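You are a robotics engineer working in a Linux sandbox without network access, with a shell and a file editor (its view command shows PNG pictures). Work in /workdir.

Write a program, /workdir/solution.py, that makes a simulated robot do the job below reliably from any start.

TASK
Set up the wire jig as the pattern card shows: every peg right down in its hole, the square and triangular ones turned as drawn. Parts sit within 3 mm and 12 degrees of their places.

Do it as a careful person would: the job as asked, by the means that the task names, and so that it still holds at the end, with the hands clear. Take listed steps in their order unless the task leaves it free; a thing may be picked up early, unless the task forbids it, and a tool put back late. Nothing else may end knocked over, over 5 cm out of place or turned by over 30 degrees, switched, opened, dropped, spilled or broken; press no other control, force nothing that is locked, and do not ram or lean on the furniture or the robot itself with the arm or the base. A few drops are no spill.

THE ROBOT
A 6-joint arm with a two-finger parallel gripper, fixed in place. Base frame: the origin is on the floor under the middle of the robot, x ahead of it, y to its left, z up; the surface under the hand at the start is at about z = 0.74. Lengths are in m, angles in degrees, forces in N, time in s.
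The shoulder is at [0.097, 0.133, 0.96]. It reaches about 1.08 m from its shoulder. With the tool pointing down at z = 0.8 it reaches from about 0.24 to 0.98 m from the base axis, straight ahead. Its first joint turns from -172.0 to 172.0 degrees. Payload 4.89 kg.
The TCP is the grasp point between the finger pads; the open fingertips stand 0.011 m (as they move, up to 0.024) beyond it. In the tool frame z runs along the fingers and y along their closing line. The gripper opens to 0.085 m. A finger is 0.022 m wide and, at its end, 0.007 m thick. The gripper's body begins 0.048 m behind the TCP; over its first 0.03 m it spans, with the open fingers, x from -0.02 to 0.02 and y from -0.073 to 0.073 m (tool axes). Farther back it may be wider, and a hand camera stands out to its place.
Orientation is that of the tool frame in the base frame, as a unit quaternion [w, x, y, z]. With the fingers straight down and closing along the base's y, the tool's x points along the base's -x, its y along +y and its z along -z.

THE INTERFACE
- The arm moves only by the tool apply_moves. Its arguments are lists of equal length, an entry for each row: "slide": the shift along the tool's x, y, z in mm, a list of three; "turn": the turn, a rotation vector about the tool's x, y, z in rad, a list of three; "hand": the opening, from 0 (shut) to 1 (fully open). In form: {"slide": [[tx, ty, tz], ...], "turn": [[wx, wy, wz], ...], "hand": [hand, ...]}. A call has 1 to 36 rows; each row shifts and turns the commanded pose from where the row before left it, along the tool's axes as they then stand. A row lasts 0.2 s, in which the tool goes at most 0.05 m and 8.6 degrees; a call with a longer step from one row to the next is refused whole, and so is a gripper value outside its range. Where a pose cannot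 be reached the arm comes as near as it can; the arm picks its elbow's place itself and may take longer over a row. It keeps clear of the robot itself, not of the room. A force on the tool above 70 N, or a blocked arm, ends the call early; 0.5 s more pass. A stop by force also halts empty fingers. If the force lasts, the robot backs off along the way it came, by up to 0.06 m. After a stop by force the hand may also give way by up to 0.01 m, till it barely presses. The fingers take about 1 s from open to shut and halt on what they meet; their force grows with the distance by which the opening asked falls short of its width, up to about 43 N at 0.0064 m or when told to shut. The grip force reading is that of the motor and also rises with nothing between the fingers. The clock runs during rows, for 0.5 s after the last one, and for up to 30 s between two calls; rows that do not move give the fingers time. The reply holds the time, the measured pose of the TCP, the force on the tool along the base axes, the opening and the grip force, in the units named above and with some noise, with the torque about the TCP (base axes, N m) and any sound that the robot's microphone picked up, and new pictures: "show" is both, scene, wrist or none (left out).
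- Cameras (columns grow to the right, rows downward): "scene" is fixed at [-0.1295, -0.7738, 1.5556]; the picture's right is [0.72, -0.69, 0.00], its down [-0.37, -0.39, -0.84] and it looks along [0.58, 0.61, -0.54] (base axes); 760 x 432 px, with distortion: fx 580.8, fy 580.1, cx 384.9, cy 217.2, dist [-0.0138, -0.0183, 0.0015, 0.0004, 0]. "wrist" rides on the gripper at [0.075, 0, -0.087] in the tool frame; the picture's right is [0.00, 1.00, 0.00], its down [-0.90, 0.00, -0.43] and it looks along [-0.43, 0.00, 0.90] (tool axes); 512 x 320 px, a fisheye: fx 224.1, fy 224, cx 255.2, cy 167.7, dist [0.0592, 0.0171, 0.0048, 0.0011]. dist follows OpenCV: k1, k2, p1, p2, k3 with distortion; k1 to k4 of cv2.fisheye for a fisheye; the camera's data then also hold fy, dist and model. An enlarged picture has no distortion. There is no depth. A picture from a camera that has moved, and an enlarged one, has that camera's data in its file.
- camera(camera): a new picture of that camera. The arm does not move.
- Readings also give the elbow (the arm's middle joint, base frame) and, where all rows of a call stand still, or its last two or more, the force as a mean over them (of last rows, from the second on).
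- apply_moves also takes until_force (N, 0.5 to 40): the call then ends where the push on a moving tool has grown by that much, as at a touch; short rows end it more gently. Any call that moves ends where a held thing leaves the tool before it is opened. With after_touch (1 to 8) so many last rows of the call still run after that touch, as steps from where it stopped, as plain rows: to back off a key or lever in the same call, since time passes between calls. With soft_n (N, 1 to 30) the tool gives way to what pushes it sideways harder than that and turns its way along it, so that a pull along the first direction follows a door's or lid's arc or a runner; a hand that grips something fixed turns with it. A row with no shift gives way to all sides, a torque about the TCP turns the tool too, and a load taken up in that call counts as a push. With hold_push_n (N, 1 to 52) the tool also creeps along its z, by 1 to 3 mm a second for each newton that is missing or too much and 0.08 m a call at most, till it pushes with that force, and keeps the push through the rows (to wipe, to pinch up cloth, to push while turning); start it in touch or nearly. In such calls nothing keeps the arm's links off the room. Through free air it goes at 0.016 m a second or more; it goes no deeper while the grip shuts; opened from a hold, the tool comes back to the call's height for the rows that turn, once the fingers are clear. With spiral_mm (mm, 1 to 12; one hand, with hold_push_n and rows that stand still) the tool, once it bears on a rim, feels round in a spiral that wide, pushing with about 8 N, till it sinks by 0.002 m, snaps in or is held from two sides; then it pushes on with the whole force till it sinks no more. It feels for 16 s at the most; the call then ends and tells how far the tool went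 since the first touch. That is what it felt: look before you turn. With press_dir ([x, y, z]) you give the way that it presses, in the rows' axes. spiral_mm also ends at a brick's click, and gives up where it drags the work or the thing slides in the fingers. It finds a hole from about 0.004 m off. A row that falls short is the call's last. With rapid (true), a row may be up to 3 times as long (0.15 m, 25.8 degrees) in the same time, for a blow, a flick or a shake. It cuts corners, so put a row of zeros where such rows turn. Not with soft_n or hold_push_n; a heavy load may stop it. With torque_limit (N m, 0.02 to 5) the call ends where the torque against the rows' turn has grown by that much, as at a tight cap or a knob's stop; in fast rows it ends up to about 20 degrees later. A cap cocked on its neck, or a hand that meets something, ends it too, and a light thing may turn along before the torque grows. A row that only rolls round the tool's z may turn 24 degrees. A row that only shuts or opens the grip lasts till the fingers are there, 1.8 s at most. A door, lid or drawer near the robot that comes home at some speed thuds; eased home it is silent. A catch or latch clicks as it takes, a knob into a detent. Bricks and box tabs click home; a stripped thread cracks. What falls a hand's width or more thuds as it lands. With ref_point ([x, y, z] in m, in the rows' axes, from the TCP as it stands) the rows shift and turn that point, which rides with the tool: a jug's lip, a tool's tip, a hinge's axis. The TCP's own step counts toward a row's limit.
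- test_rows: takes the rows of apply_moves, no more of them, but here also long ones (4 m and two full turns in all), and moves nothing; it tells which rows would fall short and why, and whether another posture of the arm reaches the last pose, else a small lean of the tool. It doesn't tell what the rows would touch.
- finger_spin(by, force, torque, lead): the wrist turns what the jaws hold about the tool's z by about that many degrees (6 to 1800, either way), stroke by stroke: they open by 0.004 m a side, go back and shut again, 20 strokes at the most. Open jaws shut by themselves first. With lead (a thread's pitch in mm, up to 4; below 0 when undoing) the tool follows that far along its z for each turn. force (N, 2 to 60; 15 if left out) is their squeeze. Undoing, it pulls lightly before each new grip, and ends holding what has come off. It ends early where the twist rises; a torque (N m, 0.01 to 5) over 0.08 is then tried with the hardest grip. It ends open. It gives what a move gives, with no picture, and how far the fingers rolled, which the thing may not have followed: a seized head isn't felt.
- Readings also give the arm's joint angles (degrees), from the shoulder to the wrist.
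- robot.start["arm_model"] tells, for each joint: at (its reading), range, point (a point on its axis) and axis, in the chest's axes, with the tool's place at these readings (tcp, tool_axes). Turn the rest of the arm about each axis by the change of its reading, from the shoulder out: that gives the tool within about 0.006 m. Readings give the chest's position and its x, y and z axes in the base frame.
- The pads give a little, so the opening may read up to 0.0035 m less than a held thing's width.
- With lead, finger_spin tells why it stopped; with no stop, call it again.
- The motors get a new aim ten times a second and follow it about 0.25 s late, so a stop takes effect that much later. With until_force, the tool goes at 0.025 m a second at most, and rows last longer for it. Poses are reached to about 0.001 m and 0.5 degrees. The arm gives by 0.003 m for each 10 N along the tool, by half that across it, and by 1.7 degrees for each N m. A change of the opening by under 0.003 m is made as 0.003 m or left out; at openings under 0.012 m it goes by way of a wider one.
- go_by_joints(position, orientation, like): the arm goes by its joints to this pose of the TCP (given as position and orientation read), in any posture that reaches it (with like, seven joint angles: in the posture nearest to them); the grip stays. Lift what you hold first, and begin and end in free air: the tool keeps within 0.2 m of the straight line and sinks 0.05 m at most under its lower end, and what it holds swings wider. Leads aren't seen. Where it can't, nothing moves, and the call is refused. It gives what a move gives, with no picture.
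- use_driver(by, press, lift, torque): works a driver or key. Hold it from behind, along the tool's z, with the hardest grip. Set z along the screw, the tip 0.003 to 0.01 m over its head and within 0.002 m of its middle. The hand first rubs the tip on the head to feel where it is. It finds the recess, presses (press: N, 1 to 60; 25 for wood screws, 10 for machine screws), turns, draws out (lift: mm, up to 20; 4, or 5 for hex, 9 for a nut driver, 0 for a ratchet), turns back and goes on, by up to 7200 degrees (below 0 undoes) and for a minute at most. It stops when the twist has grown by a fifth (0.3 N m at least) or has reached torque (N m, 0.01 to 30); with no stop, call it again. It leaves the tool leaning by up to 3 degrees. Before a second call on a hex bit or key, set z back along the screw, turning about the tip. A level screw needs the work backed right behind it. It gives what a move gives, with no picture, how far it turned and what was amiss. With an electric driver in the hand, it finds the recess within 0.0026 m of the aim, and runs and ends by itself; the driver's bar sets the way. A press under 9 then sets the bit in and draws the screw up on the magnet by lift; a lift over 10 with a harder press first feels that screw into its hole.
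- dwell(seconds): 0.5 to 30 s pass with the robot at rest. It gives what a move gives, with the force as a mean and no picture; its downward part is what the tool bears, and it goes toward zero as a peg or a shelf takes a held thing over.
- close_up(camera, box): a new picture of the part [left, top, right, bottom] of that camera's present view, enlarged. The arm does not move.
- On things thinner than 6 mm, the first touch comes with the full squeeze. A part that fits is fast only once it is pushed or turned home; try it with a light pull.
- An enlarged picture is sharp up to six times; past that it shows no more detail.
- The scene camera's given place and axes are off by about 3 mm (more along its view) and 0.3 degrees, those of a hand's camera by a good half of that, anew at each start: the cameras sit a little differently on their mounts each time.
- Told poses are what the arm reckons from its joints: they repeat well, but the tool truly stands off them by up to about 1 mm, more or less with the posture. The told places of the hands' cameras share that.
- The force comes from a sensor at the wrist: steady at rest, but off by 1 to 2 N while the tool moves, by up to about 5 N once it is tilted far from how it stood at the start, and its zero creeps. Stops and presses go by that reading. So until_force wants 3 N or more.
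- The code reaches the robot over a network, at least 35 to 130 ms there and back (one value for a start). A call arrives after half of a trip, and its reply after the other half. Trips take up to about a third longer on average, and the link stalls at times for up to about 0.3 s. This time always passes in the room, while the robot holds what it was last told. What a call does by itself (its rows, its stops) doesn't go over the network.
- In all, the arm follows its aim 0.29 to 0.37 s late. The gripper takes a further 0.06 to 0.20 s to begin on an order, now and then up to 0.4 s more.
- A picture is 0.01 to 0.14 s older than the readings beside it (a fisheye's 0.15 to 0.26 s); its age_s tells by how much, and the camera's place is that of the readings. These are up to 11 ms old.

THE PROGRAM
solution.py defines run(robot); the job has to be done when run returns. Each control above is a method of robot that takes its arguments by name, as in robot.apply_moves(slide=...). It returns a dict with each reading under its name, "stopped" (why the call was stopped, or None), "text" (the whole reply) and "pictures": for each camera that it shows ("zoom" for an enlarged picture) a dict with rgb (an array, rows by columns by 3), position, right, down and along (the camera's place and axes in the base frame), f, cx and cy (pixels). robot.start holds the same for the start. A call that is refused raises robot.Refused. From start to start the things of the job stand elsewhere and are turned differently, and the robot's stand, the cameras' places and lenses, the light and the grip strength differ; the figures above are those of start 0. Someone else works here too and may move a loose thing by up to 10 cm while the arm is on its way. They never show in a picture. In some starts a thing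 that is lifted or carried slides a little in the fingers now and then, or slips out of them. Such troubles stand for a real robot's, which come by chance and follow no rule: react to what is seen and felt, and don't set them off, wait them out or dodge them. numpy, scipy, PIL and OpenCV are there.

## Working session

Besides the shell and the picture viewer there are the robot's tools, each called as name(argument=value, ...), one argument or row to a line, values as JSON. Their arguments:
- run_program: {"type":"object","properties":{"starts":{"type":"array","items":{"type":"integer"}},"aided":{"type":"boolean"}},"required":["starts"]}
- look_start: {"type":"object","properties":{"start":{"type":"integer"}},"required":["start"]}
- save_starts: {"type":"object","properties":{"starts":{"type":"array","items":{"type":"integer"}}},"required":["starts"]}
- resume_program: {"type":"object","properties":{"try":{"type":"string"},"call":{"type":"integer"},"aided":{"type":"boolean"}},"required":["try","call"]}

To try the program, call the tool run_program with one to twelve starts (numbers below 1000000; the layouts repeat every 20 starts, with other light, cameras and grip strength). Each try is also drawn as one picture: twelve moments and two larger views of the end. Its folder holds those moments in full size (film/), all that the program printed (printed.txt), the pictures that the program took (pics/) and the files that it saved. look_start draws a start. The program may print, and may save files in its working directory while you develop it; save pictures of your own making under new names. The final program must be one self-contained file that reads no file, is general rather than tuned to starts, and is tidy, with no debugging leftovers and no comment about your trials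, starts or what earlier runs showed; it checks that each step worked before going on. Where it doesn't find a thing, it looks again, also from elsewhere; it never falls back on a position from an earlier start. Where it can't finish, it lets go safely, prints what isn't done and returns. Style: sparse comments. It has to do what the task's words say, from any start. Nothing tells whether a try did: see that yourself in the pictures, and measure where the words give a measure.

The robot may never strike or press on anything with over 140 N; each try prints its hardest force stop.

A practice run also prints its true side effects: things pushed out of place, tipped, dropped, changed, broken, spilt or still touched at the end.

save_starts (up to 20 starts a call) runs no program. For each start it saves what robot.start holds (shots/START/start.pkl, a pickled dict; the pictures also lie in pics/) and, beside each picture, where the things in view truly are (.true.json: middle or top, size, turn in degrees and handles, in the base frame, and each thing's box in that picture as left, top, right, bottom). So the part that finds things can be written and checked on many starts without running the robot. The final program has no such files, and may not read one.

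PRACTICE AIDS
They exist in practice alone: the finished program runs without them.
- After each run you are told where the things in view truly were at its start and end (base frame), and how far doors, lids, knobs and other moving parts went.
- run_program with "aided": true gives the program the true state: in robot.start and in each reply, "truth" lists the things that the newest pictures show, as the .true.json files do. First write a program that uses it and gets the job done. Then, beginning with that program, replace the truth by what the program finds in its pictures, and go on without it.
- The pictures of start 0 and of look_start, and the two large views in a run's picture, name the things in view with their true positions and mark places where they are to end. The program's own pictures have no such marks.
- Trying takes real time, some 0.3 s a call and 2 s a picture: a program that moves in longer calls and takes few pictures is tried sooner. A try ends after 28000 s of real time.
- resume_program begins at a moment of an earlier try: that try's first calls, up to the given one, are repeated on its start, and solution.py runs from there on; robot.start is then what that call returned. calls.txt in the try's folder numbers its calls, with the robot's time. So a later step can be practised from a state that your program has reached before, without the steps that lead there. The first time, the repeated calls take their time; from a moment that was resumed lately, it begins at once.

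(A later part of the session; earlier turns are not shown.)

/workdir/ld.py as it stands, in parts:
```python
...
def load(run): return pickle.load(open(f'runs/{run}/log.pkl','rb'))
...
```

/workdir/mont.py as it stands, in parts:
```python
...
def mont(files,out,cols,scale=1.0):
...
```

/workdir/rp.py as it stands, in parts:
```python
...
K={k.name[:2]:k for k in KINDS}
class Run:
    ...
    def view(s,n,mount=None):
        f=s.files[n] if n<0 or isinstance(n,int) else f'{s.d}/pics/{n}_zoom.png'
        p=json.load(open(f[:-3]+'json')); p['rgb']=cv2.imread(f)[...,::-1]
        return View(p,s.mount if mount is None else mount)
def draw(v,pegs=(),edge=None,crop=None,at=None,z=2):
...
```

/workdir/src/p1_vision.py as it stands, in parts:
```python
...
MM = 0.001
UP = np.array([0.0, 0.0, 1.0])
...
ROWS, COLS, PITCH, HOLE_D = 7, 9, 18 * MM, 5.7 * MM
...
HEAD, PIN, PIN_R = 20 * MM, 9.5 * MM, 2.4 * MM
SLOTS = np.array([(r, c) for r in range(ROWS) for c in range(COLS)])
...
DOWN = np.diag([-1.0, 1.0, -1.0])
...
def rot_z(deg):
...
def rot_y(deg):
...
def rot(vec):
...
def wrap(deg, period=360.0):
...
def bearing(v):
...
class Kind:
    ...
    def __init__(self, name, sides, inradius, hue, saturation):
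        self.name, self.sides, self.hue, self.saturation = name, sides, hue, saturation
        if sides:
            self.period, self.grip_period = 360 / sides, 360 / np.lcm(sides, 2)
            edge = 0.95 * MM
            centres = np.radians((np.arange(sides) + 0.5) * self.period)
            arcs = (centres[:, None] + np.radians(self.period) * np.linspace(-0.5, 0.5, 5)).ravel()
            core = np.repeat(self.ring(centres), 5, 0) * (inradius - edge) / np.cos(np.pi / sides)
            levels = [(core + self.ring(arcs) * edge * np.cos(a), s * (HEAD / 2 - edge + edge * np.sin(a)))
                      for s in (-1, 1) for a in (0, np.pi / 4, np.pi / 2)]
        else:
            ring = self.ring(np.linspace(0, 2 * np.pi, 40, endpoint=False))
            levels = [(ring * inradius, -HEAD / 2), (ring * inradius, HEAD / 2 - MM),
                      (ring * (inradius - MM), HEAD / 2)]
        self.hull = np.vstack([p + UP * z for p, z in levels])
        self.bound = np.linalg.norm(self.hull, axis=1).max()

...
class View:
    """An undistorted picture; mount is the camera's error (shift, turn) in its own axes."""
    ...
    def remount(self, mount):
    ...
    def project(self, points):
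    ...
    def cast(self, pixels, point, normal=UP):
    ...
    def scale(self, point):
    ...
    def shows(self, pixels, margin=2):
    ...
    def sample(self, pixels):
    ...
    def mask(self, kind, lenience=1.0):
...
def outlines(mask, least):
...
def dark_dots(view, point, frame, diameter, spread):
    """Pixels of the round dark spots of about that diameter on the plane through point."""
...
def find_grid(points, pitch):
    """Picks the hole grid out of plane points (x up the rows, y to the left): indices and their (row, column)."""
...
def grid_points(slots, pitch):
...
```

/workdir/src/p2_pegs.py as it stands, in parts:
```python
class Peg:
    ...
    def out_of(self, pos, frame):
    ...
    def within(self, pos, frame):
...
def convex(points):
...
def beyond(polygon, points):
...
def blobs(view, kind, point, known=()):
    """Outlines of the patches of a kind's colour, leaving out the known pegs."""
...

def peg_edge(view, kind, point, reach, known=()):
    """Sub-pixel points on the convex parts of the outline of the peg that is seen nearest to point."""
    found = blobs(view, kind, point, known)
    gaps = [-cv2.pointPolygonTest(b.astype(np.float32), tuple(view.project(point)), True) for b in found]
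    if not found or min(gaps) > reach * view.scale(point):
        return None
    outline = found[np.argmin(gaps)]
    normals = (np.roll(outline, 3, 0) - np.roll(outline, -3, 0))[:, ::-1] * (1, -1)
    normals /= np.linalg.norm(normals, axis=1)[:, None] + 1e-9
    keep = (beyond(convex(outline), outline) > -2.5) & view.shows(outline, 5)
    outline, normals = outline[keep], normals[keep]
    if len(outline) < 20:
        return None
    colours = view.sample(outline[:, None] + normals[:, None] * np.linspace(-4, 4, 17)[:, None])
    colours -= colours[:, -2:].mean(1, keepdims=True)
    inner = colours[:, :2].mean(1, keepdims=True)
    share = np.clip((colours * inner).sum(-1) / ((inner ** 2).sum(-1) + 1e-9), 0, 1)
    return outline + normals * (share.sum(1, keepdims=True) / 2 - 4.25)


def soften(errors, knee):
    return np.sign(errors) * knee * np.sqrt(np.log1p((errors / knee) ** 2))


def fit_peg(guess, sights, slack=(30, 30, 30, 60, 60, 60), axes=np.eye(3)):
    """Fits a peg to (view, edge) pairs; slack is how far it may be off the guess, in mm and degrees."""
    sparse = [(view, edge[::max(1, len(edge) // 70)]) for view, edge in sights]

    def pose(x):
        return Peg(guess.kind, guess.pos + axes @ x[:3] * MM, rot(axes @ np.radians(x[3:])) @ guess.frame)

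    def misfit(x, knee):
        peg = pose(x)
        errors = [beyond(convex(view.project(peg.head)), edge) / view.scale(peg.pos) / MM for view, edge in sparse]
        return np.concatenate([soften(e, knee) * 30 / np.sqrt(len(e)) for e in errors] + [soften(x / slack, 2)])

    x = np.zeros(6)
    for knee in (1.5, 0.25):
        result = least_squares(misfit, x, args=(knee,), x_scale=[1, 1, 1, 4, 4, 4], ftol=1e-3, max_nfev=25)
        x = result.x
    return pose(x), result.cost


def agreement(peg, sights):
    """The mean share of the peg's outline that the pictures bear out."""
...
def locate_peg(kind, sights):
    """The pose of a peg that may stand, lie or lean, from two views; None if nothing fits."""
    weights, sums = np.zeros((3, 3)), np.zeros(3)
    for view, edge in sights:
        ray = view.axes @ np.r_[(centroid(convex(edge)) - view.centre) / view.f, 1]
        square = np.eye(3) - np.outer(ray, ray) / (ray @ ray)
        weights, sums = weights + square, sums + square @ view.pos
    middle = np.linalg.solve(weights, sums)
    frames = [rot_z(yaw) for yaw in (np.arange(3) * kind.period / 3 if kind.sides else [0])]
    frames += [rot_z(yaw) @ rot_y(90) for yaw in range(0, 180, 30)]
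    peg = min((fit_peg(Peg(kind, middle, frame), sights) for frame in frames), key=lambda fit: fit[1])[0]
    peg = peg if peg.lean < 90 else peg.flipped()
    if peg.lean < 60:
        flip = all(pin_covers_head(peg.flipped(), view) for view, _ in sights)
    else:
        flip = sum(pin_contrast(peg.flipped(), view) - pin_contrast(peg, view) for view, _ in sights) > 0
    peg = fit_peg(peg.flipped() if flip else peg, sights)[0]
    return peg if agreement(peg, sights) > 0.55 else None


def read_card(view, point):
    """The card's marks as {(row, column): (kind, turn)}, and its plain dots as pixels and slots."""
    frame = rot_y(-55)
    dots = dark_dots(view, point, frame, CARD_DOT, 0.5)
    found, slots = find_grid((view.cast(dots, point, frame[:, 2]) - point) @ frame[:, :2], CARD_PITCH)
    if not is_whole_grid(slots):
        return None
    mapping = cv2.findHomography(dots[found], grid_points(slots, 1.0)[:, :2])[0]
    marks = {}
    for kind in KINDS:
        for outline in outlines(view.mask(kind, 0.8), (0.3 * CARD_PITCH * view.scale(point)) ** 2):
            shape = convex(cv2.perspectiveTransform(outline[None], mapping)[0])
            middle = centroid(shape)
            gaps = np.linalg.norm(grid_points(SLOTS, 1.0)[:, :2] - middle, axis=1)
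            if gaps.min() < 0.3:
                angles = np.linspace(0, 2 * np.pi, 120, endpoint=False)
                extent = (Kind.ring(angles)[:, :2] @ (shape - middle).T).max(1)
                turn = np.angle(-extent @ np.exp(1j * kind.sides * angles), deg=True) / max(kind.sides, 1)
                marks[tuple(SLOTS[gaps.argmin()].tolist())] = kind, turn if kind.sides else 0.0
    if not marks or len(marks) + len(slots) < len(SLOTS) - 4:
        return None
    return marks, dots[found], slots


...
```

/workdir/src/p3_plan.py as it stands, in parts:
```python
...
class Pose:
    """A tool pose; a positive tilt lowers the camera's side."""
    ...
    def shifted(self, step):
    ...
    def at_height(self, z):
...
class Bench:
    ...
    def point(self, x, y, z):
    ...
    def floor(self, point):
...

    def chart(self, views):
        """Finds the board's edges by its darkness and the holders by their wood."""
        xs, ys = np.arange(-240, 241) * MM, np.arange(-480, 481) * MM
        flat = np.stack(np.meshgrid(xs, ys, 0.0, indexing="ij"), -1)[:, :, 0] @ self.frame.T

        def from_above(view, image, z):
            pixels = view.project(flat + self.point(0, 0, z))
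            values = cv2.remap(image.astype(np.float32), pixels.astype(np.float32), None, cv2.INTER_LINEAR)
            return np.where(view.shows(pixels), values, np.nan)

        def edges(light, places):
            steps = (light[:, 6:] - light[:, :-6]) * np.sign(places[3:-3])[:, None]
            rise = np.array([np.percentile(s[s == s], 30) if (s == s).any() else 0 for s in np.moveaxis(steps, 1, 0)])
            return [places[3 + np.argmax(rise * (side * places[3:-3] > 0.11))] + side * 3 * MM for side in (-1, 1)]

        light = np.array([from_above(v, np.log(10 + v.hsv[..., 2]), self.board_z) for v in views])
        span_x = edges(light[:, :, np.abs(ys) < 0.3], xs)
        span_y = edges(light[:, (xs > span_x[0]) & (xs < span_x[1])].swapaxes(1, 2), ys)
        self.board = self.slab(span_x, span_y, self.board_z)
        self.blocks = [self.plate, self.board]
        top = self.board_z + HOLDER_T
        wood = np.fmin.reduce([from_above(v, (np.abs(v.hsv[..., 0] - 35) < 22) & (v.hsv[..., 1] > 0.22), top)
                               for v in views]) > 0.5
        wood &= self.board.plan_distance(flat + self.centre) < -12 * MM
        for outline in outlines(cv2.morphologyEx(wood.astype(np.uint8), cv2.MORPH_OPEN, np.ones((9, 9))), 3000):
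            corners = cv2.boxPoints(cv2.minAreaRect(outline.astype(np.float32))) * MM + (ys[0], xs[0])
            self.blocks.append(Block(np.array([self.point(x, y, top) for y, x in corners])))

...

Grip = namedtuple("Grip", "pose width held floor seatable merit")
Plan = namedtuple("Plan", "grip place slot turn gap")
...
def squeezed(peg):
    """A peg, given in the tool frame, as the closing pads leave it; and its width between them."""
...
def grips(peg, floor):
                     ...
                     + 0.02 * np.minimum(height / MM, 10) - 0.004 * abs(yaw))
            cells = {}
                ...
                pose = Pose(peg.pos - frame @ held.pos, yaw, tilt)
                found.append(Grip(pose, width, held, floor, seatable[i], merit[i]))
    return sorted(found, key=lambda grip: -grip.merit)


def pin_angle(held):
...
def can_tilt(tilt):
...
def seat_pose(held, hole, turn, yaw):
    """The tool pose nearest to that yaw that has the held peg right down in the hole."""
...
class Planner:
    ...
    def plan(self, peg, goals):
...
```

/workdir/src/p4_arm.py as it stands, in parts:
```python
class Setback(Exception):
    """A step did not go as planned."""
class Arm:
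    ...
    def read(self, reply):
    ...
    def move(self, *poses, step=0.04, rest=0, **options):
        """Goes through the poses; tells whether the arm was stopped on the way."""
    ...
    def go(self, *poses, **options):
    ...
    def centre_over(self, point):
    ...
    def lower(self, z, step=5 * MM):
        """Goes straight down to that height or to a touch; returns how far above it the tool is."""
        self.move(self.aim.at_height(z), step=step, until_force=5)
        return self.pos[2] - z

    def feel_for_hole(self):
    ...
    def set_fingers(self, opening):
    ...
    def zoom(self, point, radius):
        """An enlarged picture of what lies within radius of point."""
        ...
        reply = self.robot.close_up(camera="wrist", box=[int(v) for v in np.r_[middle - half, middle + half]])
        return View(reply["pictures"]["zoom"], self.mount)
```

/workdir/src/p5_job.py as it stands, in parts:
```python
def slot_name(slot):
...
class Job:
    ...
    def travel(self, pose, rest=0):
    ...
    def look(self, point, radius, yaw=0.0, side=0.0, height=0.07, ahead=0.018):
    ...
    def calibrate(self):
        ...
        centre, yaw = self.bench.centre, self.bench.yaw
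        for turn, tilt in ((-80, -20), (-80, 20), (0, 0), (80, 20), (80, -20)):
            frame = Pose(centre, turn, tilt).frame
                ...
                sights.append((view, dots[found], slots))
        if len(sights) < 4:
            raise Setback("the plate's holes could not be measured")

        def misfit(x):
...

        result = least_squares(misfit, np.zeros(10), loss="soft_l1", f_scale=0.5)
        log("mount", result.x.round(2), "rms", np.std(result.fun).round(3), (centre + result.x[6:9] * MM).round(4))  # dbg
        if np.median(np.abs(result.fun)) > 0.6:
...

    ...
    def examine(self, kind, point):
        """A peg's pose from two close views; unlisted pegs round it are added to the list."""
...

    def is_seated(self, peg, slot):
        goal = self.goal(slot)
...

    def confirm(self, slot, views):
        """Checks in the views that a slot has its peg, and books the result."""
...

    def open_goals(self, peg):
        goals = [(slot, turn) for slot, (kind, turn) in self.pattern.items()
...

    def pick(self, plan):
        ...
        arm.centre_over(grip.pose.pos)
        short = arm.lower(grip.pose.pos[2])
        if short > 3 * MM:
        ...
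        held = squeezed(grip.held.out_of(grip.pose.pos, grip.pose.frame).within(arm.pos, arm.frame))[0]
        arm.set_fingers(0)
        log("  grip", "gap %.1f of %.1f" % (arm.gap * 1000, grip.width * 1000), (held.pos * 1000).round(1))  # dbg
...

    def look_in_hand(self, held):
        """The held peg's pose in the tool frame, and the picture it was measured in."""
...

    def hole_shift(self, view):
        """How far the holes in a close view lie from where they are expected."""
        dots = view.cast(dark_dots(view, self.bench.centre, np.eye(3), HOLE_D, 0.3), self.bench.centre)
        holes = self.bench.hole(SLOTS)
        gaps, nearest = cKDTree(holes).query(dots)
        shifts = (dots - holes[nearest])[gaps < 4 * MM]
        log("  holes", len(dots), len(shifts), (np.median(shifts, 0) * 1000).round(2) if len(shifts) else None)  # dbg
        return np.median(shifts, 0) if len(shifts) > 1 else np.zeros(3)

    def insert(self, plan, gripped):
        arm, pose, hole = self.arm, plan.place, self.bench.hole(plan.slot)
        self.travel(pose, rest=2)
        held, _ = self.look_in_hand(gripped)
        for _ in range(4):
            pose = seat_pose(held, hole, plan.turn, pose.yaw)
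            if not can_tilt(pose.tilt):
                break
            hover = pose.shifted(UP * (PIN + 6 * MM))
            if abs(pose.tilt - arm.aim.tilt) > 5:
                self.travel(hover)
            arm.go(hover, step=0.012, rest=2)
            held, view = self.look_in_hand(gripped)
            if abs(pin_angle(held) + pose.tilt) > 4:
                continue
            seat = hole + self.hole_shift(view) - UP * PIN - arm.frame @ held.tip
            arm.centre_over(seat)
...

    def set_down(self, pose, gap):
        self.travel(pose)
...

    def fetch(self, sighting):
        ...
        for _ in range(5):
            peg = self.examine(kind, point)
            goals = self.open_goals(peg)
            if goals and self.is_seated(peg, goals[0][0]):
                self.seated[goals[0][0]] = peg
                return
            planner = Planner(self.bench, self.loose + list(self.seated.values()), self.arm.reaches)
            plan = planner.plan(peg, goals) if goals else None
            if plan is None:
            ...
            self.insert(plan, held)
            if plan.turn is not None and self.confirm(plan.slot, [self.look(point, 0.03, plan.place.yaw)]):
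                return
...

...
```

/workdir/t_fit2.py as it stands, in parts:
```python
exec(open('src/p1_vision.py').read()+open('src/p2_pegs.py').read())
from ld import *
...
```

View /workdir/v/a.png

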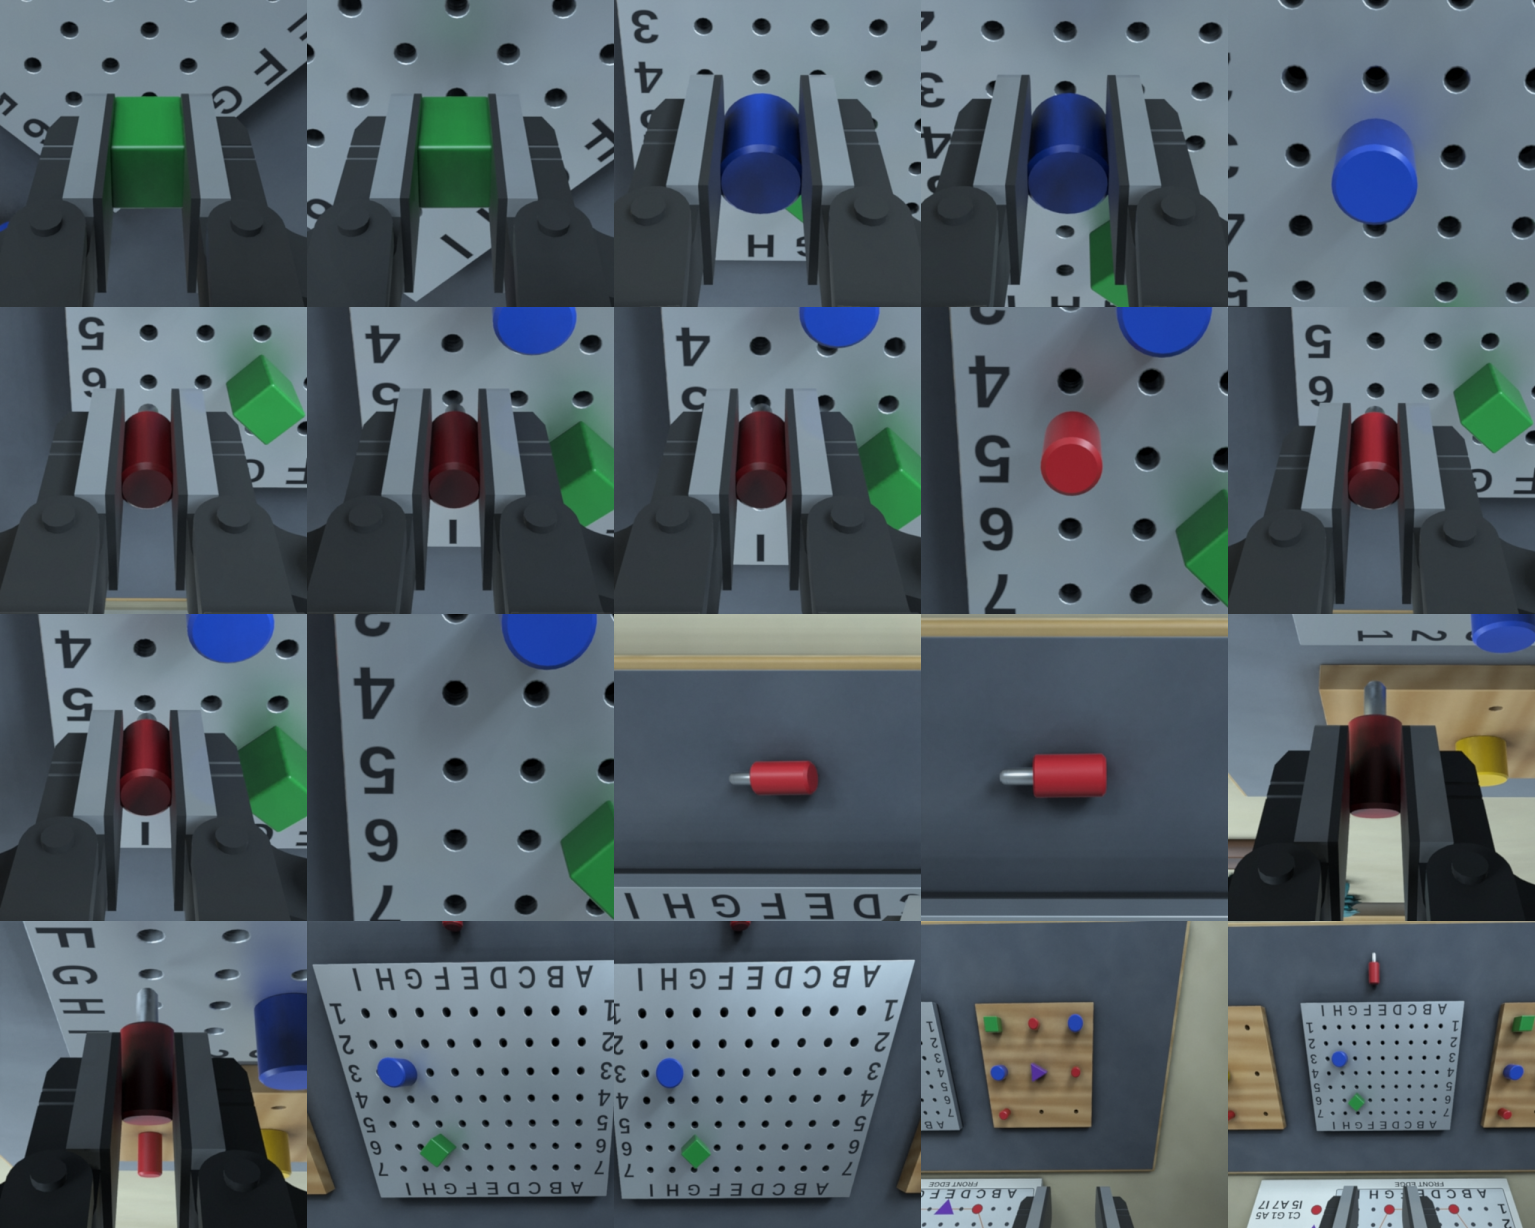

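```bash
cd /workdir && sed -i 's/if n<0 or isinstance(n,int)/if isinstance(n,int)/' rp.py && cat > t1.py <<'EOF'
from rp import *
r=Run('006_start0'); b=r.bench
def cal(ids,tilt=True):
    S=[]
    for i in ids:
        v=r.view(i); d=dark_dots(v,b.centre,np.eye(3),HOLE_D,0.3)
        f,sl=find_grid(v.cast(d,b.centre)[:,:2],PITCH); S.append((v,d[f],sl))
    def mis(x):
        e=[]
        for v,d,sl in S:
            v.remount(x[:6]*MM); h=b.centre+x[6:9]*MM+grid_points(sl,PITCH)@rot(x[9:]*MM).T
            e.append(((v.project(h)-d)/v.scale(h)[:,None]).ravel()/MM)
        return e
    o=least_squares(lambda x:np.concatenate(mis(x)+[x[:3]/4,x[3:6]/6,x[9:11]/(3 if tilt else 1e-3)]),np.zeros(12))
    print(ids,o.x.round(2),[np.sqrt(np.mean(e**2)).round(2) for e in mis(o.x)])
    return o.x[:6]*MM
print([(f.split('/')[-1][:3],np.round(json.load(open(f[:-3]+'json'))['position'],2).tolist()) for f in r.files[30:37]])
cal([0,1,2,3,4,5],False); cal([0,1,2,3,4,5]); cal([0,1,2,3,4,5,'153','155'],False); m=cal([0,1,2,3,4,5,'153','155']); cal([0,1,4,'153','155']);cal([0,2,5,'153','155'])
ims=[]
for k,a,c,p in (('sm','171','173',(0.677,-0.182,0.757)),('sm','124','126',(0.686,-0.112,0.786)),('sm','091','093',(0.625,-0.174,0.771)),('me','057','059',(0.740,-0.179,0.771)),('sq','030','032',(0.668,-0.368,0.771))):
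  for mount in (None,m):
    p=np.array(p)
    S=[(v,peg_edge(v,K[k],p,0.02)) for v in (r.view(a,mount),r.view(c,mount))]
    if any(e is None for _,e in S): print('none',a); continue
    g=locate_peg(K[k],S)
    print(a,g and ((g.pos*1000).round(1),g.lean.round(1),agreement(g,S)))
    if mount is not None: 
        for v,e in S: ims.append(draw(v,[g],e,160,z=2))
mont(ims,'v/a.png',5,0.9)
EOF
python3 t1.py
```

```text
[('142', [0.59, -0.11, 0.89]), ('151', [0.64, -0.11, 0.93]), ('153', [0.64, -0.03, 0.93]), ('155', [0.64, -0.11, 0.93]), ('158', [0.66, 0.01, 0.99]), ('160', [0.66, -0.09, 0.99]), ('162', [0.64, 0.23, 1.12])]
[0, 1, 2, 3, 4, 5] [  2.38  -0.2   -0.23   1.69  -7.46   3.06   0.04  -0.02  -0.03   0.    -0.   -10.66] [np.float64(0.12), np.float64(0.29), np.float64(0.28), np.float64(0.16), np.float64(0.36), np.float64(0.32)]
[0, 1, 2, 3, 4, 5] [  2.39  -0.25  -0.24   1.49  -7.66   3.78   0.04  -0.05  -0.03   4.1   -1.06 -11.21] [np.float64(0.13), np.float64(0.29), np.float64(0.23), np.float64(0.16), np.float64(0.34), np.float64(0.31)]
[0, 1, 2, 3, 4, 5, '153', '155'] [  41.    -12.26   16.53    8.95  -85.47 -341.12    2.95   -6.17    2.49    0.      0.    297.35] [np.float64(9.83), np.float64(7.77), np.float64(8.34), np.float64(8.92), np.float64(8.29), np.float64(7.74), np.float64(53.35), np.float64(58.49)]
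[0, 1, 2, 3, 4, 5, '153', '155'] [  38.47   -9.93   22.19   22.83  -76.2  -342.4     3.59   -7.27    2.35  227.94  130.02  306.77] [np.float64(9.61), np.float64(7.78), np.float64(8.77), np.float64(8.64), np.float64(9.78), np.float64(7.22), np.float64(45.59), np.float64(56.27)]
[0, 1, 4, '153', '155'] [  74.06   91.37 -197.14 -106.1  -492.04   97.38    1.04  -95.92  257.44   24.77    1.98 -292.72] [np.float64(7.49), np.float64(6.89), np.float64(6.64), np.float64(12.39), np.float64(14.39)]
[0, 2, 5, '153', '155'] [  85.39 -133.08  251.71 -120.47 -486.61   10.46    2.2   -81.74 -224.47  -81.52   -3.99 -207.42] [np.float64(5.02), np.float64(5.51), np.float64(5.78), np.float64(7.85), np.float64(10.35)]
none 171
none 171
124 (array([ 686. , -112.1,  786.6]), np.float64(1.9), np.float64(0.63125))
none 124
091 (array([ 624.9, -174.4,  771.2]), np.float64(1.2), np.float64(0.7375))
none 091
057 (array([ 740.4, -178.7,  771.7]), np.float64(2.1), np.float64(0.9))
none 057
030 (array([ 668.7, -368.7,  771.7]), np.float64(0.8), np.float64(0.83125))
none 030Traceback (most recent call last):
  File "/workdir/t1.py", line 29, in <module>
    mont(ims,'v/a.png',5,0.9)
    ~~~~^^^^^^^^^^^^^^^^^^^^^
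  File "/workdir/mont.py", line 5, in mont
    h=max(i.shape[0] for i in ims);w=max(i.shape[1] for i in ims)
ValueError: max() iterable argument is empty
```

```bash
cd /workdir && sed -i "s/'153','155'/'158','160'/g; s/('sm','171','173'/('sm','169','171'/; s/\[np.sqrt(np.mean(e\*\*2)).round(2) for e in mis(o.x)\]/np.round([np.sqrt(np.mean(e**2)) for e in mis(o.x)],2)/" t1.py && sed -i "s/('sm','169','171'/('sm','176','178'/" t1.py && python3 t1.py | tail -n +2
```

```text
[0, 1, 2, 3, 4, 5] [  2.38  -0.2   -0.23   1.69  -7.46   3.06   0.04  -0.02  -0.03   0.    -0.   -10.66] [0.12 0.29 0.28 0.16 0.36 0.32]
[0, 1, 2, 3, 4, 5] [  2.39  -0.25  -0.24   1.49  -7.66   3.78   0.04  -0.05  -0.03   4.1   -1.06 -11.21] [0.13 0.29 0.23 0.16 0.34 0.31]
[0, 1, 2, 3, 4, 5, '158', '160'] [ 2.32  0.45 -0.1   4.47 -4.8  -5.83  0.02 -0.09  0.01  0.   -0.   -1.35] [0.14 0.34 0.31 0.1  0.38 0.32 0.21 0.16]
[0, 1, 2, 3, 4, 5, '158', '160'] [ 2.29  0.44 -0.11  4.43 -4.71 -5.69  0.01 -0.1   0.01  3.06 -0.64 -1.32] [0.16 0.33 0.27 0.11 0.38 0.31 0.22 0.17]
[0, 1, 4, '158', '160'] [ 2.66  0.64 -0.49  4.23 -6.   -7.9   0.17 -0.32  0.88 -0.16 -0.78  0.37] [0.13 0.24 0.27 0.22 0.2 ]
[0, 2, 5, '158', '160'] [ 2.36  0.34  0.78  5.88 -5.48 -7.4  -0.14 -0.48 -1.23  2.03 -0.01 -0.12] [0.16 0.24 0.15 0.17 0.12]
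none 176
none 176
124 (array([ 686. , -112.1,  786.6]), np.float64(1.9), np.float64(0.63125))
124 (array([ 687.1, -111.7,  786.9]), np.float64(1.3), np.float64(0.875))
091 (array([ 624.9, -174.4,  771.2]), np.float64(1.2), np.float64(0.7375))
091 (array([ 626. , -174.1,  771.3]), np.float64(1.0), np.float64(1.0))
057 (array([ 740.4, -178.7,  771.7]), np.float64(2.1), np.float64(0.9))
057 (array([ 741.2, -178.4,  771.9]), np.float64(0.9), np.float64(0.825))
030 (array([ 668.7, -368.7,  771.7]), np.float64(0.8), np.float64(0.83125))
030 (array([ 669.6, -368.6,  771.5]), np.float64(0.9), np.float64(1.0))
```

```bash
cd /workdir && python3 - <<'EOF'
s=open('src/p2_pegs.py').read()
old=s[s.index("def peg_edge("):s.index("def soften(")]
new='''def sharpened(view, outline):
    """Moves each point of an outline to where the colour is half way from inside to outside."""
    normals = (np.roll(outline, 3, 0) - np.roll(outline, -3, 0))[:, ::-1] * (1, -1)
    normals /= np.linalg.norm(normals, axis=1)[:, None] + 1e-9
    colours = view.sample(outline[:, None] + normals[:, None] * np.linspace(-4, 4, 17)[:, None])
    colours -= colours[:, -2:].mean(1, keepdims=True)
    inner = colours[:, :2].mean(1, keepdims=True)
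    share = np.clip((colours * inner).sum(-1) / ((inner ** 2).sum(-1) + 1e-9), 0, 1)
    return outline + normals * (share.sum(1, keepdims=True) / 2 - 4.25)


def peg_edge(view, kind, point, reach, known=()):
    """Points on the convex parts of the outline of the peg that is seen nearest to point."""
    found = blobs(view, kind, point, known)
    gaps = [-cv2.pointPolygonTest(b.astype(np.float32), tuple(view.project(point)), True) for b in found]
    if not found or min(gaps) > reach * view.scale(point):
        return None
    outline = found[np.argmin(gaps)]
    keep = (beyond(convex(outline), outline) > -2.5) & view.shows(outline, 5)
    return sharpened(view, outline)[keep] if keep.sum() >= 20 else None


'''
s=s.replace(old,new)
s=s.replace("+ [soften(x / slack, 2)])","+ [x / slack])")
s=s.replace('''def read_card(''','''def fit_held_peg(view, guess, across):
    """Corrects a held peg's pose from the two ends of its outline; beside the pads it is too dark to measure."""
    scale, extent = view.scale(guess.pos), guess.head @ across
    edge = np.vstack([np.zeros((0, 2))] + [sharpened(view, o) for o in outlines(view.mask(guess.kind), 100)])
    sideways = view.cast(edge, guess.pos, view.axes[:, 2]) @ across - (extent.max() + extent.min()) / 2
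    edge = edge[np.abs(sideways) < 0.36 * np.ptp(extent)]
    shape, shifts = convex(view.project(guess.head)), np.arange(-10, 10, 0.25)
    near = np.array([np.abs(beyond(shape + (0, shift * MM * scale), edge)) / scale / MM for shift in shifts])
    best = np.argmax(np.clip(1 - near, 0, 1).sum(1) * (1 - 0.03 * np.abs(shifts)))
    edge = edge[near[best] < 1.5]
    if len(edge) < 0.5 * np.ptp(extent) * scale:
        return guess
    start = view.cast(view.project(guess.pos) + (0, shifts[best] * MM * scale), guess.pos, view.axes[:, 2])
    slack = (0.6, 0.4, 0.6, 0.3, 1.5, 0.3) if abs(shifts[best]) < 1.4 else (1.0, 0.4, 6.0, 0.3, 3.0, 0.3)
    return fit_peg(guess, [(view, edge)], slack, rot_z(bearing(across) - 90), start)[0]


def read_card(''')
s=s.replace("axes=np.eye(3)):\n    \"\"\"Fits","axes=np.eye(3), start=None):\n    \"\"\"Fits")
s=s.replace("    x = np.zeros(6)\n    for knee","    x = np.zeros(6) if start is None else np.r_[(start - guess.pos) @ axes / MM, 0, 0, 0]\n    for knee")
open('src/p2_pegs.py','w').write(s)

s=open('src/p3_plan.py').read()
s=s.replace('''    def chart(self, views):''','''    def hole_shift(self, view):
        """How far the holes in a view lie from where they are expected."""
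        dots, holes = dark_dots(view, self.centre, np.eye(3), HOLE_D, 0.3), self.hole(SLOTS)
        gaps, nearest = cKDTree(holes).query(view.cast(dots, self.centre))
        dots, holes = dots[gaps < 5 * MM], holes[nearest[gaps < 5 * MM]]

        def misfit(shift):
            return np.r_[((view.project(holes + shift * MM) - dots) / view.scale(holes)[:, None]).ravel() / MM, shift / 12]

        shift = least_squares(misfit, np.zeros(3), loss="soft_l1", f_scale=0.15).x
        log("  holes", len(dots), shift.round(2))  # dbg
        return shift * MM

    def settled(self, peg, view):
        """Takes the measuring error out of a peg that stands straight or lies flat."""
        axis = UP if peg.lean < 45 else peg.axis * (1, 1, 0) / np.linalg.norm(peg.axis[:2])
        if axis @ peg.axis < np.cos(np.radians(5)):
            return peg
        peg = Peg(peg.kind, peg.pos, rot(np.cross(peg.axis, axis)) @ peg.frame)
        drop = peg.head[:, 2].min() - self.floor(peg.pos)
        if peg.lean > 45 and abs(drop) < 3 * MM:
            return Peg(peg.kind, view.cast(view.project(peg.pos), peg.pos - UP * drop), peg.frame)
        return peg

    def chart(self, views):''')
s=s.replace('"pose width held floor seatable merit"','"pose width held floor height seatable merit"').replace("held, floor, seatable[i]","held, floor, height[i], seatable[i]")
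open('src/p3_plan.py','w').write(s)

s=open('src/p5_job.py').read()
old=s[s.index("        for turn, tilt in ((-80"):s.index("            found, slots = find_grid((view.cast")]
new='''        for turn, tilt, side in ((-80, -20, 0), (-80, 20, 0), (0, 0, -0.06), (0, 0, 0.06), (80, 20, 0), (80, -20, 0)):
            frame = Pose(centre, turn, tilt).frame
            line = frame @ self.arm.eye_axes @ rot((np.radians(14), 0, 0))[:, 2]
            self.travel(Pose(centre - 0.225 * line + frame @ ((0, side, 0) - self.arm.eye), turn, tilt), rest=2)
            view = self.arm.zoom(centre, 0.1)
            dots = dark_dots(view, centre, np.eye(3), HOLE_D, 0.3)
'''
s=s.replace(old,new).replace("if len(sights) < 4:","if len(sights) < 5:")
s=s.replace('"rms", np.std(result.fun).round(3), (centre + result.x[6:9] * MM).round(4))','"rms", np.std(result.fun).round(3), (centre + result.x[6:9] * MM).round(4), "yaw %.3f" % (yaw + result.x[9]))')
s=s.replace("                return peg\n        raise Setback(f\"the {kind.name} peg is not where","                return self.bench.settled(peg, views[1]), views\n            log(\"  examine failed\", yaw, [e is not None for _, e in sights], peg and peg.pos)  # dbg\n        raise Setback(f\"the {kind.name} peg is not where")
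old=s[s.index("    def is_seated("):s.index("    def open_goals(")]
new='''    def confirm(self, slots, views):
        """Books as seated those of the slots whose pegs the views show right down and turned as drawn."""
        for view in views:
            view.pos = view.pos - self.bench.hole_shift(view)
        for slot in slots:
            goal = self.goal(slot)
            self.seated.pop(slot, None)
            sights = [(view, peg_edge(view, goal.kind, goal.pos, 4 * MM, self.seated.values())) for view in views]
            if any(edge is None for _, edge in sights):
                continue
            peg = fit_peg(goal, sights, (0.3, 0.3, 2, 1, 1, 15))[0]
            error = peg.pos - goal.pos
            turn = wrap(bearing(peg.frame[:, 0]) - bearing(goal.frame[:, 0]), goal.kind.period)
            log("  seated?", slot_name(slot), (error * 1000).round(1), "lean %.1f turn %.1f agree %.2f" % (peg.lean, turn, agreement(peg, sights)))  # dbg
            if (agreement(peg, sights) > 0.55 and np.abs(error).max() < 1.5 * MM and peg.lean < 6
                    and (abs(turn) < 6 or not goal.kind.sides)):
                self.seated[slot] = goal
        return all(slot in self.seated for slot in slots)

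    def check_plate(self):
        if self.seated:
            self.confirm(list(self.seated), [self.look(self.bench.centre, 0.1, self.bench.yaw, side, 0.135, 0.055)
                                             for side in (0.06, -0.06)])

'''
s=s.replace(old,new)
old=s[s.index("        short = arm.lower(grip.pose.pos[2])"):s.index("        arm.set_fingers(0)")]
new='''        z = grip.pose.pos[2]
        if grip.height < 3 * MM:
            arm.lower(z + 4 * MM)
            arm.lower(z - grip.height - 3 * MM, 1.5 * MM)
            log("  floor felt at %.1f" % ((arm.pos[2] + grip.height - z) * 1000))  # dbg
            error = arm.pos[2] + grip.height - z
            arm.go(arm.aim.shifted(UP * grip.height))
        else:
            arm.lower(z)
            error = 0.0
        if arm.pos[2] - z > 3 * MM:
            raise Setback("the fingers met something on the way down")
        held = grip.held.out_of(grip.pose.pos + UP * error, grip.pose.frame).within(arm.pos, arm.frame)
        held = squeezed(held)[0]
'''
s=s.replace(old,new)
old=s[s.index("    def look_in_hand("):s.index("    def set_down(")]
new='''    def look_in_hand(self, gripped):
        """The held peg's pose in the tool frame, and the picture it was measured in."""
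        arm = self.arm
        guess = gripped.out_of(arm.pos, arm.frame)
        view = arm.zoom(guess.pos, 0.034)
        held = fit_held_peg(view, guess, arm.frame[:, 1]).within(arm.pos, arm.frame)
        log("  in hand", ((held.pos - gripped.pos) * 1000).round(2), "pin %.1f" % pin_angle(held))  # dbg
        keep("hand", view, guess, arm.frame)  # dbg
        return held, view

    def insert(self, plan, gripped):
        arm, pose, hole = self.arm, plan.place, self.bench.hole(plan.slot)
        self.travel(pose, rest=2)
        held, _ = self.look_in_hand(gripped)
        for _ in range(4):
            pose = seat_pose(held, hole, plan.turn, pose.yaw)
            if not can_tilt(pose.tilt):
                break
            hover = pose.shifted(UP * (PIN + 6 * MM))
            if abs(pose.tilt - arm.aim.tilt) > 5:
                self.travel(hover)
            arm.go(hover, step=0.012, rest=2)
            held, view = self.look_in_hand(gripped)
            if abs(pin_angle(held) + pose.tilt) > 4:
                continue
            seat = hole + self.bench.hole_shift(view) - UP * PIN - arm.frame @ held.tip
            arm.centre_over(seat)
            arm.lower(seat[2] - 3 * MM, 3 * MM)
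            touch = arm.pos[2]
            log("  down", ((arm.pos - seat) * 1000).round(2))  # dbg
            if touch - seat[2] > 2.5 * MM:
                arm.feel_for_hole()
                log("  spiral", ((arm.pos - seat) * 1000).round(2))  # dbg
            if arm.pos[2] - seat[2] < 3.5 * MM or touch - arm.pos[2] > 0.7 * PIN:
                arm.set_fingers(plan.gap)
                return
            gripped = held.out_of((seat[2] + PIN - touch) * arm.frame[2], np.eye(3))
            arm.go(arm.aim.at_height(touch + 6 * MM), step=0.012)
        raise Setback(f"the peg did not go into {slot_name(plan.slot)}")

'''
s=s.replace(old,new)
s=s.replace('''            peg = self.examine(kind, point)
            goals = self.open_goals(peg)
            if goals and self.is_seated(peg, goals[0][0]):
                self.seated[goals[0][0]] = peg
                return
''','''            peg, views = self.examine(kind, point)
            goals = self.open_goals(peg)
            if np.linalg.norm(peg.pos - self.goal(goals[0][0]).pos) < 4 * MM and self.confirm([goals[0][0]], views):
                return
''').replace("planner.plan(peg, goals) if goals else None","planner.plan(peg, goals)").replace("self.confirm(plan.slot, [self.look","self.confirm([plan.slot], [self.look")
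open('src/p5_job.py','w').write(s)

s=open('src/p1_vision.py').read()
s=s.replace("        if sides:\n            self.period, self.grip_period = 360 / sides, 360 / np.lcm(sides, 2)\n","        self.period, self.grip_period = 360 / max(sides, 1), 360 / np.lcm(max(sides, 1), 2)\n        if sides:\n")
open('src/p1_vision.py','w').write(s)

s=open('src/p4_arm.py').read()
s=s.replace('''        """Goes straight down to that height or to a touch; returns how far above it the tool is."""
        self.move(self.aim.at_height(z), step=step, until_force=5)
        return self.pos[2] - z
''','''        """Goes straight down to that height, or to a touch."""
        self.move(self.aim.at_height(z), step=step, until_force=5)
''')
s=s.replace('''        return View(reply["pictures"]["zoom"], self.mount)''','''        return numbered(View(reply["pictures"]["zoom"], self.mount))  # dbg
        return View(reply["pictures"]["zoom"], self.mount)''')
open('src/p4_arm.py','w').write(s)
EOF
cat > src/dev.py <<'EOF'


import pickle
COUNT = [0]


def log(*a):
    with open("log.txt", "a") as f:
        f.write("[%d] " % (COUNT[0] - 1) + " ".join(str(x) for x in a) + "\n")


def numbered(view):
    view.n = COUNT[0]
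    COUNT[0] += 1
    return view


def keep(name, view, peg, *more):
    with open("keep.pkl", "ab") as f:
        pickle.dump((name, view.n, peg.kind.name, peg.pos, peg.frame) + more, f)
EOF
python3 build.py && cat > t2.py <<'EOF'
from rp import *
r=Run('006_start0'); m=np.array([2.32,0.45,-0.1,4.47,-4.8,-5.83])*MM
eye=np.array([0.075,0,-0.087]); A=np.array([[0,1,0],[-0.9,0,-0.43],[-0.43,0,0.9]]).T; A/=np.linalg.norm(A,axis=0)
ims=[]
for n,k,h,ang in (('045','sq',(-0.1,0,15.1),0),('077','me',(-5.9,0,18),0),('104','sm',(-3,0,15.5),0),('142','sm',(0.3,0,16),0),('142','sm',(0.3,0,11),0),('212','sm',(-3.5,0,27.5),-40),('215','sm',(-3.5,0,27.5),-40)):
    v=r.view(n,m); R=v.told[1]@A.T; p=v.told[0]-R@eye
    held=Peg(K[k],np.array(h)*MM,rot_y(-ang)@DOWN); g=held.out_of(p,R)
    f=fit_held_peg(v,g,R[:,1]); w=f.within(p,R)
    print(n,((w.pos-held.pos)*1000).round(2),pin_angle(held).round(1),pin_angle(w).round(1))
    ims.append(draw(v,[f,g],None,140,z=1))
mont(ims,'v/a.png',4,1.2)
EOF
python3 t2.py
```

```text
1157 lines
045 [-0.06 -0.    0.4 ] 0.0 1.6
077 [-1.16  0.98  0.41] 0.0 4.1
104 [-0.76  1.36 -0.13] 0.0 -0.1
142 [-0.8   1.27 -0.11] 0.0 1.1
142 [0.29 1.03 3.22] 0.0 2.0
212 [-0.28  0.77 -0.07] -40.0 -39.4
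215 [ 0.61  0.6  -2.08] -40.0 -35.8
```

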